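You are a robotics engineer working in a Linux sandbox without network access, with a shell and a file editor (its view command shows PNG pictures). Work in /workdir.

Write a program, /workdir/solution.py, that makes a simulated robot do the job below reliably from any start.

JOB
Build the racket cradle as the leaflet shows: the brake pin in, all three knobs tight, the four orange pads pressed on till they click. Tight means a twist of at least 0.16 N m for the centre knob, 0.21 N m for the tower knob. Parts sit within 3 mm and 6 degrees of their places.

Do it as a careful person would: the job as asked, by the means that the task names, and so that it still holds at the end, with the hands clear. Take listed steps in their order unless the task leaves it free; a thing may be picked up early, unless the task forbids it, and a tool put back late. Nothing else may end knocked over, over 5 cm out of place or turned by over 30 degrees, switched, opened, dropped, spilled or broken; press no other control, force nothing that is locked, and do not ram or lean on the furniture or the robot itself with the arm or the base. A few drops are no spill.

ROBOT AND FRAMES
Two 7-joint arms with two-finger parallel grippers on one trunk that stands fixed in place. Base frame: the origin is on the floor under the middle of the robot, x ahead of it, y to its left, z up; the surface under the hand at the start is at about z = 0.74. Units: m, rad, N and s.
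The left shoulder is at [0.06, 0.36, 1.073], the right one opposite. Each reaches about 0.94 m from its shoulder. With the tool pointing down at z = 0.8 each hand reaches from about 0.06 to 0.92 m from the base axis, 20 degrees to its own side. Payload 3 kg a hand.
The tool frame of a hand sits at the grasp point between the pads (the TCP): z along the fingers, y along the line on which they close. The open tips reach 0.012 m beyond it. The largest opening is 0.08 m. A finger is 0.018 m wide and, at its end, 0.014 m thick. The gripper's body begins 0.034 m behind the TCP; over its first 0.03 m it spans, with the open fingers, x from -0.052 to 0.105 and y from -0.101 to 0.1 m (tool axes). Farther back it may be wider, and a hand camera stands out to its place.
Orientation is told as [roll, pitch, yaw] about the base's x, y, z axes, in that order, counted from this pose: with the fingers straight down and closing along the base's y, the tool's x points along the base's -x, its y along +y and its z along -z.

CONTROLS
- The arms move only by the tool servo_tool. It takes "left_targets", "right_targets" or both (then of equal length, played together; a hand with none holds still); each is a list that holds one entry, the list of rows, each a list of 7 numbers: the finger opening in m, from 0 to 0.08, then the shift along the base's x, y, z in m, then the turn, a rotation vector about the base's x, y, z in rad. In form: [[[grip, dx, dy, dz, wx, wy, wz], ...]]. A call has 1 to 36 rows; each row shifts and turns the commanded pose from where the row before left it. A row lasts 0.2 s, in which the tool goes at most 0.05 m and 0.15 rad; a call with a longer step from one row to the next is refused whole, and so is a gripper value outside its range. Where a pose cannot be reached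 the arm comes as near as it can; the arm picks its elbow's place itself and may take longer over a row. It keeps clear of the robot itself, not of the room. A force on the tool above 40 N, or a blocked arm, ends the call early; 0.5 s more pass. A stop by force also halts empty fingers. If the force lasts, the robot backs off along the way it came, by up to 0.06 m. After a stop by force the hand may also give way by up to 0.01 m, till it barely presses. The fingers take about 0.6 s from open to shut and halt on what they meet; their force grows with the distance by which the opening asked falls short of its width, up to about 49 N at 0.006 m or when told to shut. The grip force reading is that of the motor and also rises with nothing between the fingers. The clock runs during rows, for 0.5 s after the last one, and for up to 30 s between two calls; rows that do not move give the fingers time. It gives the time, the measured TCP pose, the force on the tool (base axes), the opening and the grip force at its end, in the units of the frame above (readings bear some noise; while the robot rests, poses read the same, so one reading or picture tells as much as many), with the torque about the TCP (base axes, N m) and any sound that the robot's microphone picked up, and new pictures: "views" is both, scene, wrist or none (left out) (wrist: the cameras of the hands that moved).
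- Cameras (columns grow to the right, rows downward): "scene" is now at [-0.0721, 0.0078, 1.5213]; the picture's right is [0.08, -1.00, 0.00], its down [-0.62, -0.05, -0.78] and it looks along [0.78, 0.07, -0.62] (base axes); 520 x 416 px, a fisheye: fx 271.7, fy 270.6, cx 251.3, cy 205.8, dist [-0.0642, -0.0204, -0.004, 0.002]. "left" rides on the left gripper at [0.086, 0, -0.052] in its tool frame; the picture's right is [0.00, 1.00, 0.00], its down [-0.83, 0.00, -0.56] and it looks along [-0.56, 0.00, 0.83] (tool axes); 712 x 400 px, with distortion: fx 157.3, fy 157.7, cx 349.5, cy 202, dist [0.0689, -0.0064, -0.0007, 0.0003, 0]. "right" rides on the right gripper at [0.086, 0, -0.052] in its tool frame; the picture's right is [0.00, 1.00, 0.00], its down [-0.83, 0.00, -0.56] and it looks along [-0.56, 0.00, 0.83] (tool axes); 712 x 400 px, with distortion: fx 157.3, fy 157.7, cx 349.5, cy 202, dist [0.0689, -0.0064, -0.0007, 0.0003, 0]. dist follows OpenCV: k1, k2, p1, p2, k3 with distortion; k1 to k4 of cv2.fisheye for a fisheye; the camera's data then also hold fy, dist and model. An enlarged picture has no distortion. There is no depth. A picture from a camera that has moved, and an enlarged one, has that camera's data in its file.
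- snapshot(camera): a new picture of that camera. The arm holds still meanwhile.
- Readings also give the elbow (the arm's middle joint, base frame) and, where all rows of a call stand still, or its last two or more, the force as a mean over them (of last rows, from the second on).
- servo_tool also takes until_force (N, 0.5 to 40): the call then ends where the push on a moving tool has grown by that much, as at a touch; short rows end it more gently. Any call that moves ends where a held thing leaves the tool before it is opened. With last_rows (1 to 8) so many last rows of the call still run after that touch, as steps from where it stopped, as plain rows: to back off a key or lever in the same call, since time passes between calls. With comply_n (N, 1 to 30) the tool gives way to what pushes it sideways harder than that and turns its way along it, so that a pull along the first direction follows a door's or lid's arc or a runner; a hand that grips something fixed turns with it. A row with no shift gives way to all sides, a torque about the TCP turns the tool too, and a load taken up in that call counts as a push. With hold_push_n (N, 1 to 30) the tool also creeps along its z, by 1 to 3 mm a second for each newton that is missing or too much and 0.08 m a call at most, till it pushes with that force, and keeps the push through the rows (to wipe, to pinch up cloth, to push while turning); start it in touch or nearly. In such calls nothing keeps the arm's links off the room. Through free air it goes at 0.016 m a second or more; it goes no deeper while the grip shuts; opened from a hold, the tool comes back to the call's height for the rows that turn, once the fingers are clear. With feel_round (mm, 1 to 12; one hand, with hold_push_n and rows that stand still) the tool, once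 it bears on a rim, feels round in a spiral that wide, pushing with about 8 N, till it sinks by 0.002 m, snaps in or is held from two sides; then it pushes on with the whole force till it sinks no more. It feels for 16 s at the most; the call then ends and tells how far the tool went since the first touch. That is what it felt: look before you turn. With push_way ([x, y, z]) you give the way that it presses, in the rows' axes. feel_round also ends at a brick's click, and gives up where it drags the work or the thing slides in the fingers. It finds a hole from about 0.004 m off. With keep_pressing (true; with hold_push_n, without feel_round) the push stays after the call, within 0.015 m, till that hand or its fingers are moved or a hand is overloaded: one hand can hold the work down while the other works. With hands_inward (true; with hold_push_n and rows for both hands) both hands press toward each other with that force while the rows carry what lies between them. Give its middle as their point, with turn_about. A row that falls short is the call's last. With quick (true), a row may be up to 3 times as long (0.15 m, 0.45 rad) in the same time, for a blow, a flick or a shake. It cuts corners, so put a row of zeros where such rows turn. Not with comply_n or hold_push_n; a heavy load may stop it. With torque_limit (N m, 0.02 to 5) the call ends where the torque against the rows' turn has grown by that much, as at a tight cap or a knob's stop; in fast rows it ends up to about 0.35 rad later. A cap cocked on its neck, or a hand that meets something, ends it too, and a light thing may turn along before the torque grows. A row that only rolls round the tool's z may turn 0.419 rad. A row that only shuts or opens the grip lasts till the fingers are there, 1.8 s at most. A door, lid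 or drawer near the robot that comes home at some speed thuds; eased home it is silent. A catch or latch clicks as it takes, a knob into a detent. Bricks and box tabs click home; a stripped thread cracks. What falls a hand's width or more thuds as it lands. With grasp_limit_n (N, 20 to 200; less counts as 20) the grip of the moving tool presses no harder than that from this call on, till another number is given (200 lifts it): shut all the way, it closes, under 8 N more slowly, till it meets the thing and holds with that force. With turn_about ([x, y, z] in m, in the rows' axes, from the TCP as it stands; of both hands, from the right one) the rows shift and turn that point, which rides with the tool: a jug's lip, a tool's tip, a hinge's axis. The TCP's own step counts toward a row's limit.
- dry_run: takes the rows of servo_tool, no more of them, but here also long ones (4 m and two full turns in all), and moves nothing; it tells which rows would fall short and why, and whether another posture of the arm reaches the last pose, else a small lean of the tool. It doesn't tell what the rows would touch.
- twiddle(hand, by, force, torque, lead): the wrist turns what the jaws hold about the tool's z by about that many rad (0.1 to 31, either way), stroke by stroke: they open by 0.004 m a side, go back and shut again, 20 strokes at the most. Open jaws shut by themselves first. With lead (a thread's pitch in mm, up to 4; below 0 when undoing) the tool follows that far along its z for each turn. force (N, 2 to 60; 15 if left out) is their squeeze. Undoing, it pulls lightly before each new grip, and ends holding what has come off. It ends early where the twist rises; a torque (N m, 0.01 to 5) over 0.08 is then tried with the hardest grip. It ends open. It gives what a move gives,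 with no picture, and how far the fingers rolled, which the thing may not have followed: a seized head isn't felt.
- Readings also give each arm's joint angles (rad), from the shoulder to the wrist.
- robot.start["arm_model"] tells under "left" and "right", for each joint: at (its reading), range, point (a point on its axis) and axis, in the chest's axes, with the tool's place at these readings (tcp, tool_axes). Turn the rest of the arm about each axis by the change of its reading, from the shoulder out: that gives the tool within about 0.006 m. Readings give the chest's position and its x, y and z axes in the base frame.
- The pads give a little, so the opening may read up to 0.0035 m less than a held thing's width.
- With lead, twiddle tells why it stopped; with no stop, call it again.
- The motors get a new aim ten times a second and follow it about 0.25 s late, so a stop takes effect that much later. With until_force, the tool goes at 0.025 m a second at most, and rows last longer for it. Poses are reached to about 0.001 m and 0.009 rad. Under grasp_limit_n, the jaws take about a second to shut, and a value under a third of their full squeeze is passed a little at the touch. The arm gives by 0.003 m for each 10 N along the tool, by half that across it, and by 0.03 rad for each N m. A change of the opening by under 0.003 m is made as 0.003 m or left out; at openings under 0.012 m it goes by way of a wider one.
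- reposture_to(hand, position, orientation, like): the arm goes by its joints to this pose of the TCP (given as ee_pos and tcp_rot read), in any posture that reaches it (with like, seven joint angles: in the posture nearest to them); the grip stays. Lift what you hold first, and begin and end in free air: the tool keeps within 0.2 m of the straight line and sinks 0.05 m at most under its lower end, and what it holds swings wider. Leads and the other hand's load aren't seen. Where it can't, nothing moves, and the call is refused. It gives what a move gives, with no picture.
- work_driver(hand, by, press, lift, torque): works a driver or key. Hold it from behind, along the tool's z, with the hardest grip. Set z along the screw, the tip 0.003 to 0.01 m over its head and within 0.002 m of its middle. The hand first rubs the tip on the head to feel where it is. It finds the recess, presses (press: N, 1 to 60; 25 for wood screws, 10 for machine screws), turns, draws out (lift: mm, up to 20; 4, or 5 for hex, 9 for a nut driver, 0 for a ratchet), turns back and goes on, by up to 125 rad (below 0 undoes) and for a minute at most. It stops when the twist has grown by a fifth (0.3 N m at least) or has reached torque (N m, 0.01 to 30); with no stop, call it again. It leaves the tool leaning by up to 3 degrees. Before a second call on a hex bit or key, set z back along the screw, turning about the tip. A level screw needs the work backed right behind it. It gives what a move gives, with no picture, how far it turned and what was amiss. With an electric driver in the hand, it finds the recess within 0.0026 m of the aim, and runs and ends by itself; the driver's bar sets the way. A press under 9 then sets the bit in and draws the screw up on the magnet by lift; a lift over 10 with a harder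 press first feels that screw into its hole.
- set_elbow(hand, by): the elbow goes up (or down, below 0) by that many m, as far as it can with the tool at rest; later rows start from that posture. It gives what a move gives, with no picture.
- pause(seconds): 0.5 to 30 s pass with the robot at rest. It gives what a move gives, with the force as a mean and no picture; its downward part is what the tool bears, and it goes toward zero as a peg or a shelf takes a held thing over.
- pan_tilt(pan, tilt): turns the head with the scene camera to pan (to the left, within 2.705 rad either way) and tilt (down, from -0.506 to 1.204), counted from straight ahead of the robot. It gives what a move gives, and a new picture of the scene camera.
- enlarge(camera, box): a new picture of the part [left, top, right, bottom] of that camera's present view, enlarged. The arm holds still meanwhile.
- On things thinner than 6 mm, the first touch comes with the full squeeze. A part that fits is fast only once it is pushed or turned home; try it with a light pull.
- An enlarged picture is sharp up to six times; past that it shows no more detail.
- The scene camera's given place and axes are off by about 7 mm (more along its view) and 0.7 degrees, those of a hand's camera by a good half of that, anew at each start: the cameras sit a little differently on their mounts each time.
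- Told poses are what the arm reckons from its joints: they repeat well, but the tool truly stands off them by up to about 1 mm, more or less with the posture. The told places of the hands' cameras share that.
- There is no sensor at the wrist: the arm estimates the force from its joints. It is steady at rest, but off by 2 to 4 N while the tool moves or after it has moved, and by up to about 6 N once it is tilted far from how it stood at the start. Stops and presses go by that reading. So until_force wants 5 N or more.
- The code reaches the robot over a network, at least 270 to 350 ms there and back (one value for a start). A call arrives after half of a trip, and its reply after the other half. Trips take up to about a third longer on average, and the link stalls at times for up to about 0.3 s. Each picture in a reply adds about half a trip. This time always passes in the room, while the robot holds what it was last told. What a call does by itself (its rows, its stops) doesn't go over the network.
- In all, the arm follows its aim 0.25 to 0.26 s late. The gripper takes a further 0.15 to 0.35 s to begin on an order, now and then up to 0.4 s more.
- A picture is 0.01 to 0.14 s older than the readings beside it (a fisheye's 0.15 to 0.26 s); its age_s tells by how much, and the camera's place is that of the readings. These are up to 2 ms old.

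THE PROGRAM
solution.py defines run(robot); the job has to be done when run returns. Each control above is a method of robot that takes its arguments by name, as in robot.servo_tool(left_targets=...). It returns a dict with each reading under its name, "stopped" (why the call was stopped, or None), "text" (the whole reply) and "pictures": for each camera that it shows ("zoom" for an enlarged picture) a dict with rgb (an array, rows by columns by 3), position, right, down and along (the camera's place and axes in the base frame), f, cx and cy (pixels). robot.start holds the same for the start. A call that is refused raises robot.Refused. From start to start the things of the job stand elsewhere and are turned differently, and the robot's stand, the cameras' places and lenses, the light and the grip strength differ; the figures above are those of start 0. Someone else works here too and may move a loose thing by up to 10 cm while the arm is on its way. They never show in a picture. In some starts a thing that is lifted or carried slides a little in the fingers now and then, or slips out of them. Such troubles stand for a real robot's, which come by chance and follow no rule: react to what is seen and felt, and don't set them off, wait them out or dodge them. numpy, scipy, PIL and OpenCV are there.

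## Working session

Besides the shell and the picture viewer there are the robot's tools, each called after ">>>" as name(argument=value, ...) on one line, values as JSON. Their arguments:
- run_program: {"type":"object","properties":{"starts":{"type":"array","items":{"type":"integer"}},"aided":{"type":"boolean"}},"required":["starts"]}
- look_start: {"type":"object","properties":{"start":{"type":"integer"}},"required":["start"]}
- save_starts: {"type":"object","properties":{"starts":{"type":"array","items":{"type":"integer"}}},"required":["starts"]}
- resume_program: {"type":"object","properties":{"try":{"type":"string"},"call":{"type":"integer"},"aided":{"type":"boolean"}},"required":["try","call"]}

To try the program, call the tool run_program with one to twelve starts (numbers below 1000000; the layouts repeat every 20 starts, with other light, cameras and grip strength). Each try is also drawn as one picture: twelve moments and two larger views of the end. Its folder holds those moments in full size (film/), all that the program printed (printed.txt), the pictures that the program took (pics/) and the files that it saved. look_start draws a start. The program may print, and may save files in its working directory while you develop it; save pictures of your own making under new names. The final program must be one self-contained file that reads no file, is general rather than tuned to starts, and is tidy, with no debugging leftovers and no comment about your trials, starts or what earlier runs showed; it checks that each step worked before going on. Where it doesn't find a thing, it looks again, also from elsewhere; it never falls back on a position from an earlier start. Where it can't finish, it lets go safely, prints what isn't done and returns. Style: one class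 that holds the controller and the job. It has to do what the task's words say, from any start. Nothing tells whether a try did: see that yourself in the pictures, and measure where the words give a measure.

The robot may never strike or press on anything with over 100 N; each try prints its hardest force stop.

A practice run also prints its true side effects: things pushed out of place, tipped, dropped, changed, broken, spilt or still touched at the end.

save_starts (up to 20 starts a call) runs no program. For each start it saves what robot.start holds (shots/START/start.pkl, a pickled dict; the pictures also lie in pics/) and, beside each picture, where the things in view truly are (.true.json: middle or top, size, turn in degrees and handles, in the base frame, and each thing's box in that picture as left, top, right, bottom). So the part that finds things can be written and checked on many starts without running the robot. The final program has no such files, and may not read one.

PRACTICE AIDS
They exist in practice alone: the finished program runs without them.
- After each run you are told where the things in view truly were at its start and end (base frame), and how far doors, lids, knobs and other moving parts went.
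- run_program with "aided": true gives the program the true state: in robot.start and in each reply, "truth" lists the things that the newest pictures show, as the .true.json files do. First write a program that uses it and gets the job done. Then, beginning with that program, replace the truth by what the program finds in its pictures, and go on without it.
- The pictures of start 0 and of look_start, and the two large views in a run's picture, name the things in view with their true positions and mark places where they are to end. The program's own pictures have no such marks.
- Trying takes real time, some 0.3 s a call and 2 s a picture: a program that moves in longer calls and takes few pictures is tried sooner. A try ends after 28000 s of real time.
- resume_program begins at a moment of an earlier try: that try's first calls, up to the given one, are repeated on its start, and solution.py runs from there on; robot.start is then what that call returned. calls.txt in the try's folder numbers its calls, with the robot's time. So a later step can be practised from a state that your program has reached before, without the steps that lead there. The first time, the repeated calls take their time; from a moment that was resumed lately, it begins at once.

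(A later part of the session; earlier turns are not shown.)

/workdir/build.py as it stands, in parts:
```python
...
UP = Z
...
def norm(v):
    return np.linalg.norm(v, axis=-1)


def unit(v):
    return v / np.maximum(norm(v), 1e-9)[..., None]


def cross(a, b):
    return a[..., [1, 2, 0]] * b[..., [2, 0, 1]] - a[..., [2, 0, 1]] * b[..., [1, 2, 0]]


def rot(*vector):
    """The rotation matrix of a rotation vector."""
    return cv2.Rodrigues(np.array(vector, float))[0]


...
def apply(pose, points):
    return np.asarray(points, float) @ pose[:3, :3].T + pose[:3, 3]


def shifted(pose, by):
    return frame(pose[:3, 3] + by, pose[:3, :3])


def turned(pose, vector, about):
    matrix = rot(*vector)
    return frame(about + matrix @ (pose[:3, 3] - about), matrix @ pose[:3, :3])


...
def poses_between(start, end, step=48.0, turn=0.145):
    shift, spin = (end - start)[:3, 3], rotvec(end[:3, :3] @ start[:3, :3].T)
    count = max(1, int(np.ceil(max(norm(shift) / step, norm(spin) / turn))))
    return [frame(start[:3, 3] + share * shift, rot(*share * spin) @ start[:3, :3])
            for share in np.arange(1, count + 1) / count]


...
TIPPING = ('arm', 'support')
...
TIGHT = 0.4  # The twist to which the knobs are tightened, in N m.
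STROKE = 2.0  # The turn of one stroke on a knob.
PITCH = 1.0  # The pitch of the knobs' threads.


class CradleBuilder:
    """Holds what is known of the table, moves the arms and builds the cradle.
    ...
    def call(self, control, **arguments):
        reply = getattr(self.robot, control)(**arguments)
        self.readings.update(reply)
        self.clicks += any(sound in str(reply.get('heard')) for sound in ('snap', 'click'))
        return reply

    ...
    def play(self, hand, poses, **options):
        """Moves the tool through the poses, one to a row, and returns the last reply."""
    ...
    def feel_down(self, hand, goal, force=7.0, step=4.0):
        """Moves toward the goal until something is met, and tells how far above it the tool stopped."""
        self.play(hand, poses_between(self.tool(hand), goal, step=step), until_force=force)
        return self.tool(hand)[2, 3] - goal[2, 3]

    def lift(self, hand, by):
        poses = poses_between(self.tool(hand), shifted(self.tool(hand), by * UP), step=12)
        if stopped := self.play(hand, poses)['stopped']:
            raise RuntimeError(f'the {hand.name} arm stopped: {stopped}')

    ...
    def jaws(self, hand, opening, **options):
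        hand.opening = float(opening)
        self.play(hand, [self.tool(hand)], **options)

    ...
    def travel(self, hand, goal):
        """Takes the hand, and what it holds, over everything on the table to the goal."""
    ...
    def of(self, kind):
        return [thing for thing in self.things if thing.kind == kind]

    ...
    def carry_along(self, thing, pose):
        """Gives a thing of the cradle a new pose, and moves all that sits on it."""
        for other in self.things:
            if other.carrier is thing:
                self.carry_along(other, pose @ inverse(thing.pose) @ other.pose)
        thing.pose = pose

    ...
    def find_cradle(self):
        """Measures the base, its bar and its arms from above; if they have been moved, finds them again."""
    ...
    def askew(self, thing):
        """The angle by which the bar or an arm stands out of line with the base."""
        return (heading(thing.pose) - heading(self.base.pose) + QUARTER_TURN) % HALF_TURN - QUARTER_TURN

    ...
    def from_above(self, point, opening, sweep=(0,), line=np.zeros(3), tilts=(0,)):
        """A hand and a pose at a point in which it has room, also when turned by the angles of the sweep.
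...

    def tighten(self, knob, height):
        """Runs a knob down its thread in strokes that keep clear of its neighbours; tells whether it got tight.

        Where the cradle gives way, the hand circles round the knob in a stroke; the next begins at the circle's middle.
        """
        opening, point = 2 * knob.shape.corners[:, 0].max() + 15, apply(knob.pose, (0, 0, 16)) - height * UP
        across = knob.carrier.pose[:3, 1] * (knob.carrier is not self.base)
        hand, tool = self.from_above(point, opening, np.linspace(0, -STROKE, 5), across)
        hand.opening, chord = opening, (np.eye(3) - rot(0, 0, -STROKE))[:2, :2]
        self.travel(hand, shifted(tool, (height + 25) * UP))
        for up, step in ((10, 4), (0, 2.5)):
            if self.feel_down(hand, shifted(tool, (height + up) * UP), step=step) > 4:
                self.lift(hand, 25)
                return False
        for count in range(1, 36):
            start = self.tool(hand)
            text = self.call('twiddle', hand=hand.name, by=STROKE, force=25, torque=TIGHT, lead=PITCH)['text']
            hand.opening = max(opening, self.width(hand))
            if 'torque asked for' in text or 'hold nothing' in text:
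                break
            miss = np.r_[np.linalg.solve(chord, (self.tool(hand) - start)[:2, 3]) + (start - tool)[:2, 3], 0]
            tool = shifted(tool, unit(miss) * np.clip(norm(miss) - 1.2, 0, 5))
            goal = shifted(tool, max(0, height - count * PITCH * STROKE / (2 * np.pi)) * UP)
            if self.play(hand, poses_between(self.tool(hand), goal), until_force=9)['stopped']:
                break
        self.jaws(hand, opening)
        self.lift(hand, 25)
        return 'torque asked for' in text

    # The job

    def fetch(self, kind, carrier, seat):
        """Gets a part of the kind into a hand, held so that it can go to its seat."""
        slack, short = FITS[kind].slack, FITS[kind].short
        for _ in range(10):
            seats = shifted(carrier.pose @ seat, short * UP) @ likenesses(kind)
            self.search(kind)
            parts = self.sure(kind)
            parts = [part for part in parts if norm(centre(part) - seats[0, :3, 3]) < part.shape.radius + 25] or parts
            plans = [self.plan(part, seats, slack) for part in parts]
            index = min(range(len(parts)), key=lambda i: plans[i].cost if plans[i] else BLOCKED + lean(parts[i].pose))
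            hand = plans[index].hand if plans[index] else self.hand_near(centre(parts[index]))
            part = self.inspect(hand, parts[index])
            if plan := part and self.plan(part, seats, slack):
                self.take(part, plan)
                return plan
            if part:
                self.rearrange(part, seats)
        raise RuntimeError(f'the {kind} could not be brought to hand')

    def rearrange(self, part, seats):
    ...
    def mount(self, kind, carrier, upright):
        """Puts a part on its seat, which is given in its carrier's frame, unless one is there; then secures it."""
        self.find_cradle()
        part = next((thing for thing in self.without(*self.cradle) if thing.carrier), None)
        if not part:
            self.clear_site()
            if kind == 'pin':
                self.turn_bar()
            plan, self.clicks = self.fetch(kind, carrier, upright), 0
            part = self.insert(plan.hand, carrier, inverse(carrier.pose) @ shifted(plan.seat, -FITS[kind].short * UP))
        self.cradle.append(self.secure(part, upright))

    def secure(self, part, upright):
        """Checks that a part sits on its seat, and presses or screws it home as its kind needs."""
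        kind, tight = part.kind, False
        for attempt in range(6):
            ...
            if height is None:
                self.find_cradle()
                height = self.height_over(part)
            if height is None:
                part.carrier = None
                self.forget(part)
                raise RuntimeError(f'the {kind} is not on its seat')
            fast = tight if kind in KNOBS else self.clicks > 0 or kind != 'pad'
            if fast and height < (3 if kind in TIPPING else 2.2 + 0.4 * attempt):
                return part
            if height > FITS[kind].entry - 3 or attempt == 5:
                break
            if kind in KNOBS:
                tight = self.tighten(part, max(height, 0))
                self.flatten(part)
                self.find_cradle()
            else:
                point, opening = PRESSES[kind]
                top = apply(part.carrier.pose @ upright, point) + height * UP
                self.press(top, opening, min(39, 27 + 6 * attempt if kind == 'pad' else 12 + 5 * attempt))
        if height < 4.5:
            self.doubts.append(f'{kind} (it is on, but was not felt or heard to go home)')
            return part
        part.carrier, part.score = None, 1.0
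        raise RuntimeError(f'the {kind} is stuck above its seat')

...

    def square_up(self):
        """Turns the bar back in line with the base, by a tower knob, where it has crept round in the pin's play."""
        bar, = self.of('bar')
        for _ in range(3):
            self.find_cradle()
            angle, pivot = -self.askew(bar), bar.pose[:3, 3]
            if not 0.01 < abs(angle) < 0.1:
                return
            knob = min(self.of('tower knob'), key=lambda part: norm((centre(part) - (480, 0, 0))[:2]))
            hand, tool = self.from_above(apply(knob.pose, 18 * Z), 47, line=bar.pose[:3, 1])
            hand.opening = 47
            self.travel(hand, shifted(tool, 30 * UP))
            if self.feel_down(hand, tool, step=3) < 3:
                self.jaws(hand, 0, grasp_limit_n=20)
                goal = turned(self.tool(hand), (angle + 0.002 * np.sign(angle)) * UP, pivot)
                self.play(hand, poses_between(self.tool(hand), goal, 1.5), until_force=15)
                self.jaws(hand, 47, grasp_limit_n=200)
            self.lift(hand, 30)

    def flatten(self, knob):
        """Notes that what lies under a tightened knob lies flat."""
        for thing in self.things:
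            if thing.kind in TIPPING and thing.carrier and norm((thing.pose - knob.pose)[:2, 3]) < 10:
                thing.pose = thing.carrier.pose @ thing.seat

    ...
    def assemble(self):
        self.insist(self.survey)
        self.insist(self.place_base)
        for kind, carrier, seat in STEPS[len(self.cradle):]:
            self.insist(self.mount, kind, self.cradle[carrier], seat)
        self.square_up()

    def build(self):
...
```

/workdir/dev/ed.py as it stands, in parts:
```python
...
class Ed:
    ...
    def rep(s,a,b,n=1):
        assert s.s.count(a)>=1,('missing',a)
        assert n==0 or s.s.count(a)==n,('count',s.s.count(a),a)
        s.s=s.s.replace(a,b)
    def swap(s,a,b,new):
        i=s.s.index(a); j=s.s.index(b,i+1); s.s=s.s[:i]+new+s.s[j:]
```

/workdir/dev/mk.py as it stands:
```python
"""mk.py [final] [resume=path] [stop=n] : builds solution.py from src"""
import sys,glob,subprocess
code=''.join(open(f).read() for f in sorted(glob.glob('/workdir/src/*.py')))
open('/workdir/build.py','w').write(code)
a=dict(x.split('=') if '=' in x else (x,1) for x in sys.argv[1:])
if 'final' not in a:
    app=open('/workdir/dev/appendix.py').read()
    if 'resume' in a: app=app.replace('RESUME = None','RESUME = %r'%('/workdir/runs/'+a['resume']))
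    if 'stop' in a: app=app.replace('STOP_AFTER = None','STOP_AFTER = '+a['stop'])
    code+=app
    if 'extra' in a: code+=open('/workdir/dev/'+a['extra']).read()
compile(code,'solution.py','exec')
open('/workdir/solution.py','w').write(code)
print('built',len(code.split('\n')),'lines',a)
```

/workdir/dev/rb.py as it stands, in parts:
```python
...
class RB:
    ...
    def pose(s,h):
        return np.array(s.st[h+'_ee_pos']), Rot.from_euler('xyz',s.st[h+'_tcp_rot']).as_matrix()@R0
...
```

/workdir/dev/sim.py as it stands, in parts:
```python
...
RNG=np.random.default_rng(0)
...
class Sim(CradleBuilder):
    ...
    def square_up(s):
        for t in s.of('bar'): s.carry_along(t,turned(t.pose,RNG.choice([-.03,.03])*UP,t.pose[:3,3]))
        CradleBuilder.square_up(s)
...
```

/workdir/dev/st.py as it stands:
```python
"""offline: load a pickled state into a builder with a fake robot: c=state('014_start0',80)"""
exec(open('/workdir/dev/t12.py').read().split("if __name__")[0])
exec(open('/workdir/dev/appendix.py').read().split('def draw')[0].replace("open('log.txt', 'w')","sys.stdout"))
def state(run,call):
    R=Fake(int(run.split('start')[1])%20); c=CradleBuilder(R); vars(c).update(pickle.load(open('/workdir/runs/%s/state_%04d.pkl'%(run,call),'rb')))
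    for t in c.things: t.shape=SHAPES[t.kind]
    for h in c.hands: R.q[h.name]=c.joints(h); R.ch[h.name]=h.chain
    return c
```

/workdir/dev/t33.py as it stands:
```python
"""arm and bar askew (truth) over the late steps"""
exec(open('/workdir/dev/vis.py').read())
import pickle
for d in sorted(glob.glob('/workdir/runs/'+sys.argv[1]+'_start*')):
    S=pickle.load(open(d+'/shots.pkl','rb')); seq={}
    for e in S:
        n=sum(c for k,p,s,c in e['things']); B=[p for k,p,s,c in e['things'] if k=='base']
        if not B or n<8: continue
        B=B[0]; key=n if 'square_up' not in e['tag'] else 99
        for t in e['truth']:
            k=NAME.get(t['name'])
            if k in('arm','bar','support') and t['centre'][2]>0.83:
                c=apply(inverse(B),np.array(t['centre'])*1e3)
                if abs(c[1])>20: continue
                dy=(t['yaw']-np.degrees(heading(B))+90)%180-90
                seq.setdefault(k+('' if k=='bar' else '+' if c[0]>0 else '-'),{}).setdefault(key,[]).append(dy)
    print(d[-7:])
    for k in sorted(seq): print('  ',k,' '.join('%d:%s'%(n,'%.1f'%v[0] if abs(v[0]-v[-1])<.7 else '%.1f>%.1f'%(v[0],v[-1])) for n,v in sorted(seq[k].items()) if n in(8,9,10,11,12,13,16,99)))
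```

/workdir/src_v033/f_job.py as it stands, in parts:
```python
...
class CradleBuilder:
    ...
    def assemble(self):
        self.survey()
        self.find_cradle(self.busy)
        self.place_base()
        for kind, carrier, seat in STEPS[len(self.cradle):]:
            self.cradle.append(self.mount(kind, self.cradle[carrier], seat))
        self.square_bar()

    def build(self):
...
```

```bash
cd /workdir; cat dev/sim.py; cat dev/ed.py
```

```text
"""offline planning simulation: sim.py layouts seeds [v] ; vision is stubbed, motion follows the IK"""
exec(open('/workdir/dev/st.py').read())
import collections, traceback
RNG=np.random.default_rng(0)
def slide(*a,**k): pass
def refine(views,thing,doubt,*a,**k): pass
def agreement(*a): return .8
def shown_share(*a): return .5
def detect(*a,**k): return []
def find_hole_end(*a): pass
def edge_support(*a): return 1,1
def rate(views,thing,things): thing.score=.8; return .8
def settle(views,thing,things,doubt=3):
    thing.true=getattr(thing,'true',thing.pose)
    thing.pose=shifted(turned(thing.true,RNG.normal(0,.004,3),centre(thing)),RNG.normal(0,.6,3)); thing.score=.8; return .8
class Robot(Fake):
    want=0; w={'left':80,'right':80}
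    def servo_tool(s,**a):
        h='left' if 'left_targets' in a else 'right'; r=Fake.servo_tool(s,**a)
        r[h+'_gripper_width']=max(r[h+'_gripper_width'],s.want/1e3)
        if a.get('until_force',0)>20: r['heard']='snap'
        return r
    def twiddle(s,hand,**a): return dict(s.reply(hand),text='torque asked for')
class Sim(CradleBuilder):
    verbose=False
    def note(s,*a):
        s.notes.append(' '.join(short(x) for x in a))
        if s.verbose: print('   ',s.notes[-1])
    def picture(s,hand,*a):
        s.pics+=1; return Record(screens=[None],pose=s.tool(hand)@hand.camera,f=500)
    def notice(s,*a):
        for t in s.loose(): t.score=.8
        if s.dropped: s.things.append(s.dropped); s.dropped=None
    def measure_grasp(s,hand,gauge=None):
        if gauge: return
        hand.grasp=shifted(hand.grasp,RNG.normal(0,.3,3)*(1,0,1))
        if s.step==s.drop_step and hand.held.kind!='bar':
            s.drop_step=None; p=hand.held; hand.held=None; s.robot.want=0
            a,b=p.pose[:3,3],s.tool(hand)[:3,3]; at=a+RNG.uniform(0,1)*(b-a); s.last_seen[p.kind].append(at)
            s.dropped=s.scatter(p,at,120,True); s.note('DROP',p); raise RuntimeError('dev slip')
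    def height_over(s,part,*a):
        part.pose=part.carrier.pose@part.seat; CradleBuilder.height_over(s,part,*a); part.pose=part.carrier.pose@part.seat; return 0.0
    def scatter(s,p,at,far,tumble):
        others=s.without(p); H=height_map(others); F=height_map([t for t in others if t.kind in TRAYS])
        for _ in range(500):
            d=RNG.normal(size=2); spot=at[:2]+unit(d)*far*np.sqrt(RNG.uniform())
            rests=[r for r,_ in p.shape.rests if p.kind!='pin' or abs(r[2,2])<.01]
            axes=rot(0,0,RNG.uniform(0,6.28))@rests[RNG.integers(len(rests))] if tumble else rot(0,0,RNG.uniform(-.5,.5))@p.pose[:3,:3]
            T=resting(p.shape,axes,spot,others); pts=apply(T,p.shape.skin)
            if overlap(widened(H,2),pts)<.5 and (pts[:,:2]>s.bounds[0]).all() and (pts[:,:2]<s.bounds[1]).all():
                p.pose=p.true=T; break
        p.score=.8; return p
    def grip(s,part,plan,*a,**k):
        s.robot.want=plan.grip.width
        if s.verbose: s.note('take',part,plan)
        return CradleBuilder.grip(s,part,plan,*a,**k)
    def let_go(s,hand,*a):
        s.robot.want=0; p=CradleBuilder.let_go(s,hand,*a)
        if apply(p.pose,p.shape.corners)[:,2].min()<TABLE+20 and p.kind!='pin':
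            ups=np.vstack([r[2]@likenesses(p.kind)[:,:3,:3] for r,_ in p.shape.rests]); up=ups[(ups@p.pose[2,:3]).argmax()]
            p.pose=resting(p.shape,rot(*swing(p.pose[:3,:3]@up,UP))@p.pose[:3,:3],centre(p),s.without(p))
        p.true=p.pose; return p
    def put_down(s,part,plan,*a,**k):
        s.note('put',part,plan.hand,plan.seat); s.puts+=1; return CradleBuilder.put_down(s,part,plan,*a,**k)
    def drag(s,part,plan):
        s.note('drag',part,plan); s.puts+=100; CradleBuilder.drag(s,part,plan); part.true=part.pose; s.robot.want=0
    def inspect(s,hand,part):
        if s.step==s.move_step:
            s.move_step=None; s.scatter(part,centre(part),100,False); s.note('MOVE',part)
        return CradleBuilder.inspect(s,hand,part)
    def mount(s,kind,*a):
        s.step=len(s.cradle)-1
        if s.verbose: print('step',s.step,kind)
        return CradleBuilder.mount(s,kind,*a)
    def survey(s): pass
    def square_up(s):
        for t in s.of('bar'): s.carry_along(t,turned(t.pose,RNG.choice([-.03,.03])*UP,t.pose[:3,3]))
        CradleBuilder.square_up(s)
    def turn_bar(s):
        if not getattr(s,'spun',0):
            s.spun=1; t,=s.of('bar'); t.pose=turned(t.pose,RNG.uniform(-.4,.4)*UP,t.pose[:3,3])
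        CradleBuilder.turn_bar(s)
        if abs(s.askew(*s.of('bar')))>.025: print('bar not turned back')
def make(layout,seed):
    global RNG; RNG=np.random.default_rng(seed*100+layout)
    f=sorted(glob.glob('/workdir/runs/02[34]_start%d/state_*.pkl'%layout))[0]
    R=Robot(layout); c=Sim(R); vars(c).update(pickle.load(open(f,'rb')))
    for t in c.things: t.shape=SHAPES[t.kind]
    for h in c.hands: R.q[h.name]=c.joints(h); R.ch[h.name]=h.chain; c.readings.update(R.reply(h.name))
    fresh=Sim(R)
    for h,g in zip(c.hands,fresh.hands): h.home=g.home; [setattr(h,k,v) for k,v in vars(g).items() if not hasattr(h,k)]
    c.bounds[1,1]=np.clip(c.bounds[0,1]+1330,c.bounds[1,1]-30,c.bounds[1,1]+120)
    if layout==17 and c.of('leaflet')[0].pose[0,3]<500: c.of('leaflet')[0].pose=frame((700,-100,740))
    c.cradle=[c.base]; c.notes=[]; c.pics=c.puts=0; c.step=-1; c.dropped=None
    c.move_step=RNG.integers(16) if seed else None; c.drop_step=RNG.integers(16) if seed%2==0 and seed else None
    c.absent=[k for k in PARTS for _ in range(SHAPES[k].count-len(c.of(k)))]
    for k in c.absent: c.things.append(c.scatter(thing_of(k,np.eye(4)),centre(c.of(TRAYS[k not in TIPPING])[0]),130,False))
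    return c
def one(a):
    global print
    import builtins
    c=make(*a); t=time.process_time(); out=[]
    print=lambda *x: (out.append(' '.join(map(str,x))),Sim.verbose and builtins.print(*x))
    try: c.build()
    except Exception: out.append(traceback.format_exc()[-600:])
    print=builtins.print
    ok=out[-1]=='The cradle is built.'; cnt=collections.Counter(o.replace('; trying again','').split('. Not done')[0] for o in out if 'dev slip' not in o and o!='The cradle is built.')
    return ok,'%d/%d %s cpu%.0f calls%s puts%d %s %s %s'%(*a,'ok' if ok else 'FAIL@%d'%c.step,time.process_time()-t,c.robot.n,c.puts,c.absent or '',dict(cnt) or '','' if ok else [n for n in c.notes if n[:4] in('MOVE','DROP')])
if __name__=='__main__':
    rng=lambda s:[i for a in s.split(',') for i in (range(int(a.split('-')[0]),int(a.split('-')[-1])+1))]
    jobs=[tuple(map(int,a.split('/'))) for a in sys.argv[1].split(',')] if '/' in sys.argv[1] else [(l,s) for s in rng(sys.argv[2]) for l in rng(sys.argv[1])]; Sim.verbose='v' in sys.argv[3:]
    import multiprocessing as mp
    res=[]
    for ok,line in (map(one,jobs) if len(jobs)==1 else mp.Pool(2).imap(one,jobs)):
        res.append(ok)
        if not('q' in sys.argv[3:] and ok and '{' not in line): print(line[:420],flush=True)
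    print(sum(res),'of',len(res))
"""tiny edit helpers: with Ed('f_job') as e: e.rep(old,new); e.swap(start,end,new)"""
class Ed:
    def __init__(s,n): s.p='/workdir/'+(n if '.' in n else 'src/'+n+'.py')
    def __enter__(s): s.s=open(s.p).read(); return s
    def __exit__(s,t,*a):
        if t is None: open(s.p,'w').write(s.s)
    def rep(s,a,b,n=1):
        assert s.s.count(a)>=1,('missing',a)
        assert n==0 or s.s.count(a)==n,('count',s.s.count(a),a)
        s.s=s.s.replace(a,b)
    def swap(s,a,b,new):
        i=s.s.index(a); j=s.s.index(b,i+1); s.s=s.s[:i]+new+s.s[j:]
```

```bash
cd /workdir; export OMP_NUM_THREADS=1 OPENBLAS_NUM_THREADS=1; cat > /tmp/e1.py <<'EOF'
exec(open('/workdir/dev/ed.py').read())
with Ed('f_job') as e:
    e.rep('''STROKE = 2.0  # The turn of one stroke on a knob.
''','''STROKE = 2.0  # The turn of one stroke on a knob.
SLACK = 1.3  # The turn back that frees what a tight knob clamps.
''')
    e.rep('''    def tighten(self, knob, height):
''','''    def straddle(self, hand, tool, opening):
        """Lowers the open fingers round a knob or a post; tells whether they got down to the pose."""
        hand.opening = opening
        self.travel(hand, shifted(tool, 25 * UP))
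        return all(self.feel_down(hand, shifted(tool, up * UP), step=step) < 4 for up, step in ((10, 4), (0, 2.5)))

    def tighten(self, knob, height):
''')
    e.rep('''        hand.opening, chord = opening, (np.eye(3) - rot(0, 0, -STROKE))[:2, :2]
        self.travel(hand, shifted(tool, (height + 25) * UP))
        for up, step in ((10, 4), (0, 2.5)):
            if self.feel_down(hand, shifted(tool, (height + up) * UP), step=step) > 4:
                self.lift(hand, 25)
                return False
''','''        if not self.straddle(hand, shifted(tool, height * UP), opening):
            self.lift(hand, 25)
            return False
        chord = (np.eye(3) - rot(0, 0, -STROKE))[:2, :2]
''')
    e.rep('''        return 'torque asked for' in text

''','''        return 'torque asked for' in text

    def slacken(self, knob):
        """Turns a tower knob back until the parts under it can be moved."""
        point = apply(knob.carrier.pose @ knob.seat, 16 * Z)
        hand, tool = self.from_above(point, 47, np.linspace(0, SLACK, 4), knob.carrier.pose[:3, 1])
        if self.straddle(hand, tool, 47):
            self.call('twiddle', hand=hand.name, by=-SLACK, force=40, torque=2 * TIGHT, lead=-PITCH)
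            self.jaws(hand, 47)
        self.lift(hand, 25)

    def nudge(self, thing, handles, opening, angle):
        """Takes the bar or an arm by the handiest of some points on its knobs or posts, and gently turns it."""
        pivot, handle = thing.pose[:3, 3], min(handles, key=lambda point: norm(point[:2] - (480, 0)))
        hand, tool = self.from_above(handle, opening, line=unit(cross(UP, handle - pivot)))
        if self.straddle(hand, tool, opening):
            self.jaws(hand, 0, grasp_limit_n=20)
            goal = turned(self.tool(hand), angle * UP, pivot)
            self.play(hand, poses_between(self.tool(hand), goal, 1.5), until_force=15)
            self.jaws(hand, opening, grasp_limit_n=200)
        self.lift(hand, 25)

''')
    e.rep('''        self.cradle.append(self.secure(part, upright))
''','''        self.secure(part, upright)
        if kind == 'tower knob':
            self.square_arm(part, upright)
        self.cradle.append(part)
''')
    e.rep('''            if fast and height < (3 if kind in TIPPING else 2.2 + 0.4 * attempt):
                return part
''','''            if fast and height < (3 if kind in TIPPING else 2.2 + 0.4 * attempt):
                return
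''')
    e.rep('''was not felt or heard to go home)')
            return part
''','''was not felt or heard to go home)')
            return
''')
    e.swap('''    def square_up(self):''','''    def flatten(self, knob):''','''    def square_arm(self, knob, upright):
        """Turns an arm back in line with the bar, with its knob slackened, where it has crept round on its rods."""
        arm, shortfall = min(self.of('arm'), key=lambda part: norm((part.pose - knob.pose)[:2, 3])), 0
        for count in range(3):
            angle = self.askew(arm.carrier) - self.askew(arm)
            if not 0.012 < abs(angle) < 0.1:
                return
            shortfall += angle if count else 0
            with contextlib.suppress(RuntimeError):
                self.slacken(knob)
                self.find_cradle()
                posts = [apply(arm.pose, (-66.4, y, 30)) for y in (-88.5, 88.5)]
                self.nudge(arm, posts, 28, self.askew(arm.carrier) - self.askew(arm) + shortfall)
            self.secure(knob, upright)

    def square_bar(self):
        """Turns the bar back in line with the base, by a tower knob, where it has crept round in the pin's play."""
        bar, shortfall = *self.of('bar'), 0
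        for count in range(4):
            self.find_cradle()
            angle = -self.askew(bar)
            if not 0.007 < abs(angle) < 0.1:
                return
            shortfall += angle if count else 0.002 * np.sign(angle)
            self.nudge(bar, [apply(knob.pose, 18 * Z) for knob in self.of('tower knob')], 47, angle + shortfall)

''')
    e.rep('        self.square_up()\n','        self.square_bar()\n')
with Ed('dev/sim.py') as e:
    e.rep('''    def square_up(s):''','''    def flatten(s,knob):
        CradleBuilder.flatten(s,knob); knob.flat=getattr(knob,'flat',0)+1
        if knob.kind=='tower knob' and knob.flat==1:
            t=min(s.of('arm'),key=lambda t:norm((t.pose-knob.pose)[:2,3])); t.pose=turned(t.pose,RNG.choice([-.05,.05])*UP,t.pose[:3,3])
    def nudge(s,t,*a):
        try: CradleBuilder.nudge(s,t,*a)
        except RuntimeError as e: print('nudge',t.kind,e); raise
        s.carry_along(t,turned(t.pose,a[-1]*UP,t.pose[:3,3]))
    def slacken(s,*a):
        try: CradleBuilder.slacken(s,*a)
        except RuntimeError as e: print('slacken',e); raise
    def square_bar(s):''')
    e.rep('CradleBuilder.square_up(s)','CradleBuilder.square_bar(s)')
with Ed('dev/t33.py') as e: e.rep("'square_up'","'square_bar'")
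EOF
python /tmp/e1.py; python dev/mk.py; python dev/lint.py | grep -v shadows; time python dev/sim.py 0-19 0 q
```

```text
built 2545 lines {}
unused def run
unused def draw
unused def run
unused local draw scale
UNDEFINED run resource
UNDEFINED survey glob
classes ['CradleBuilder', 'Dev']
20 of 20
real	4m23.661s
user	7m51.860s
sys	0m36.887s
```

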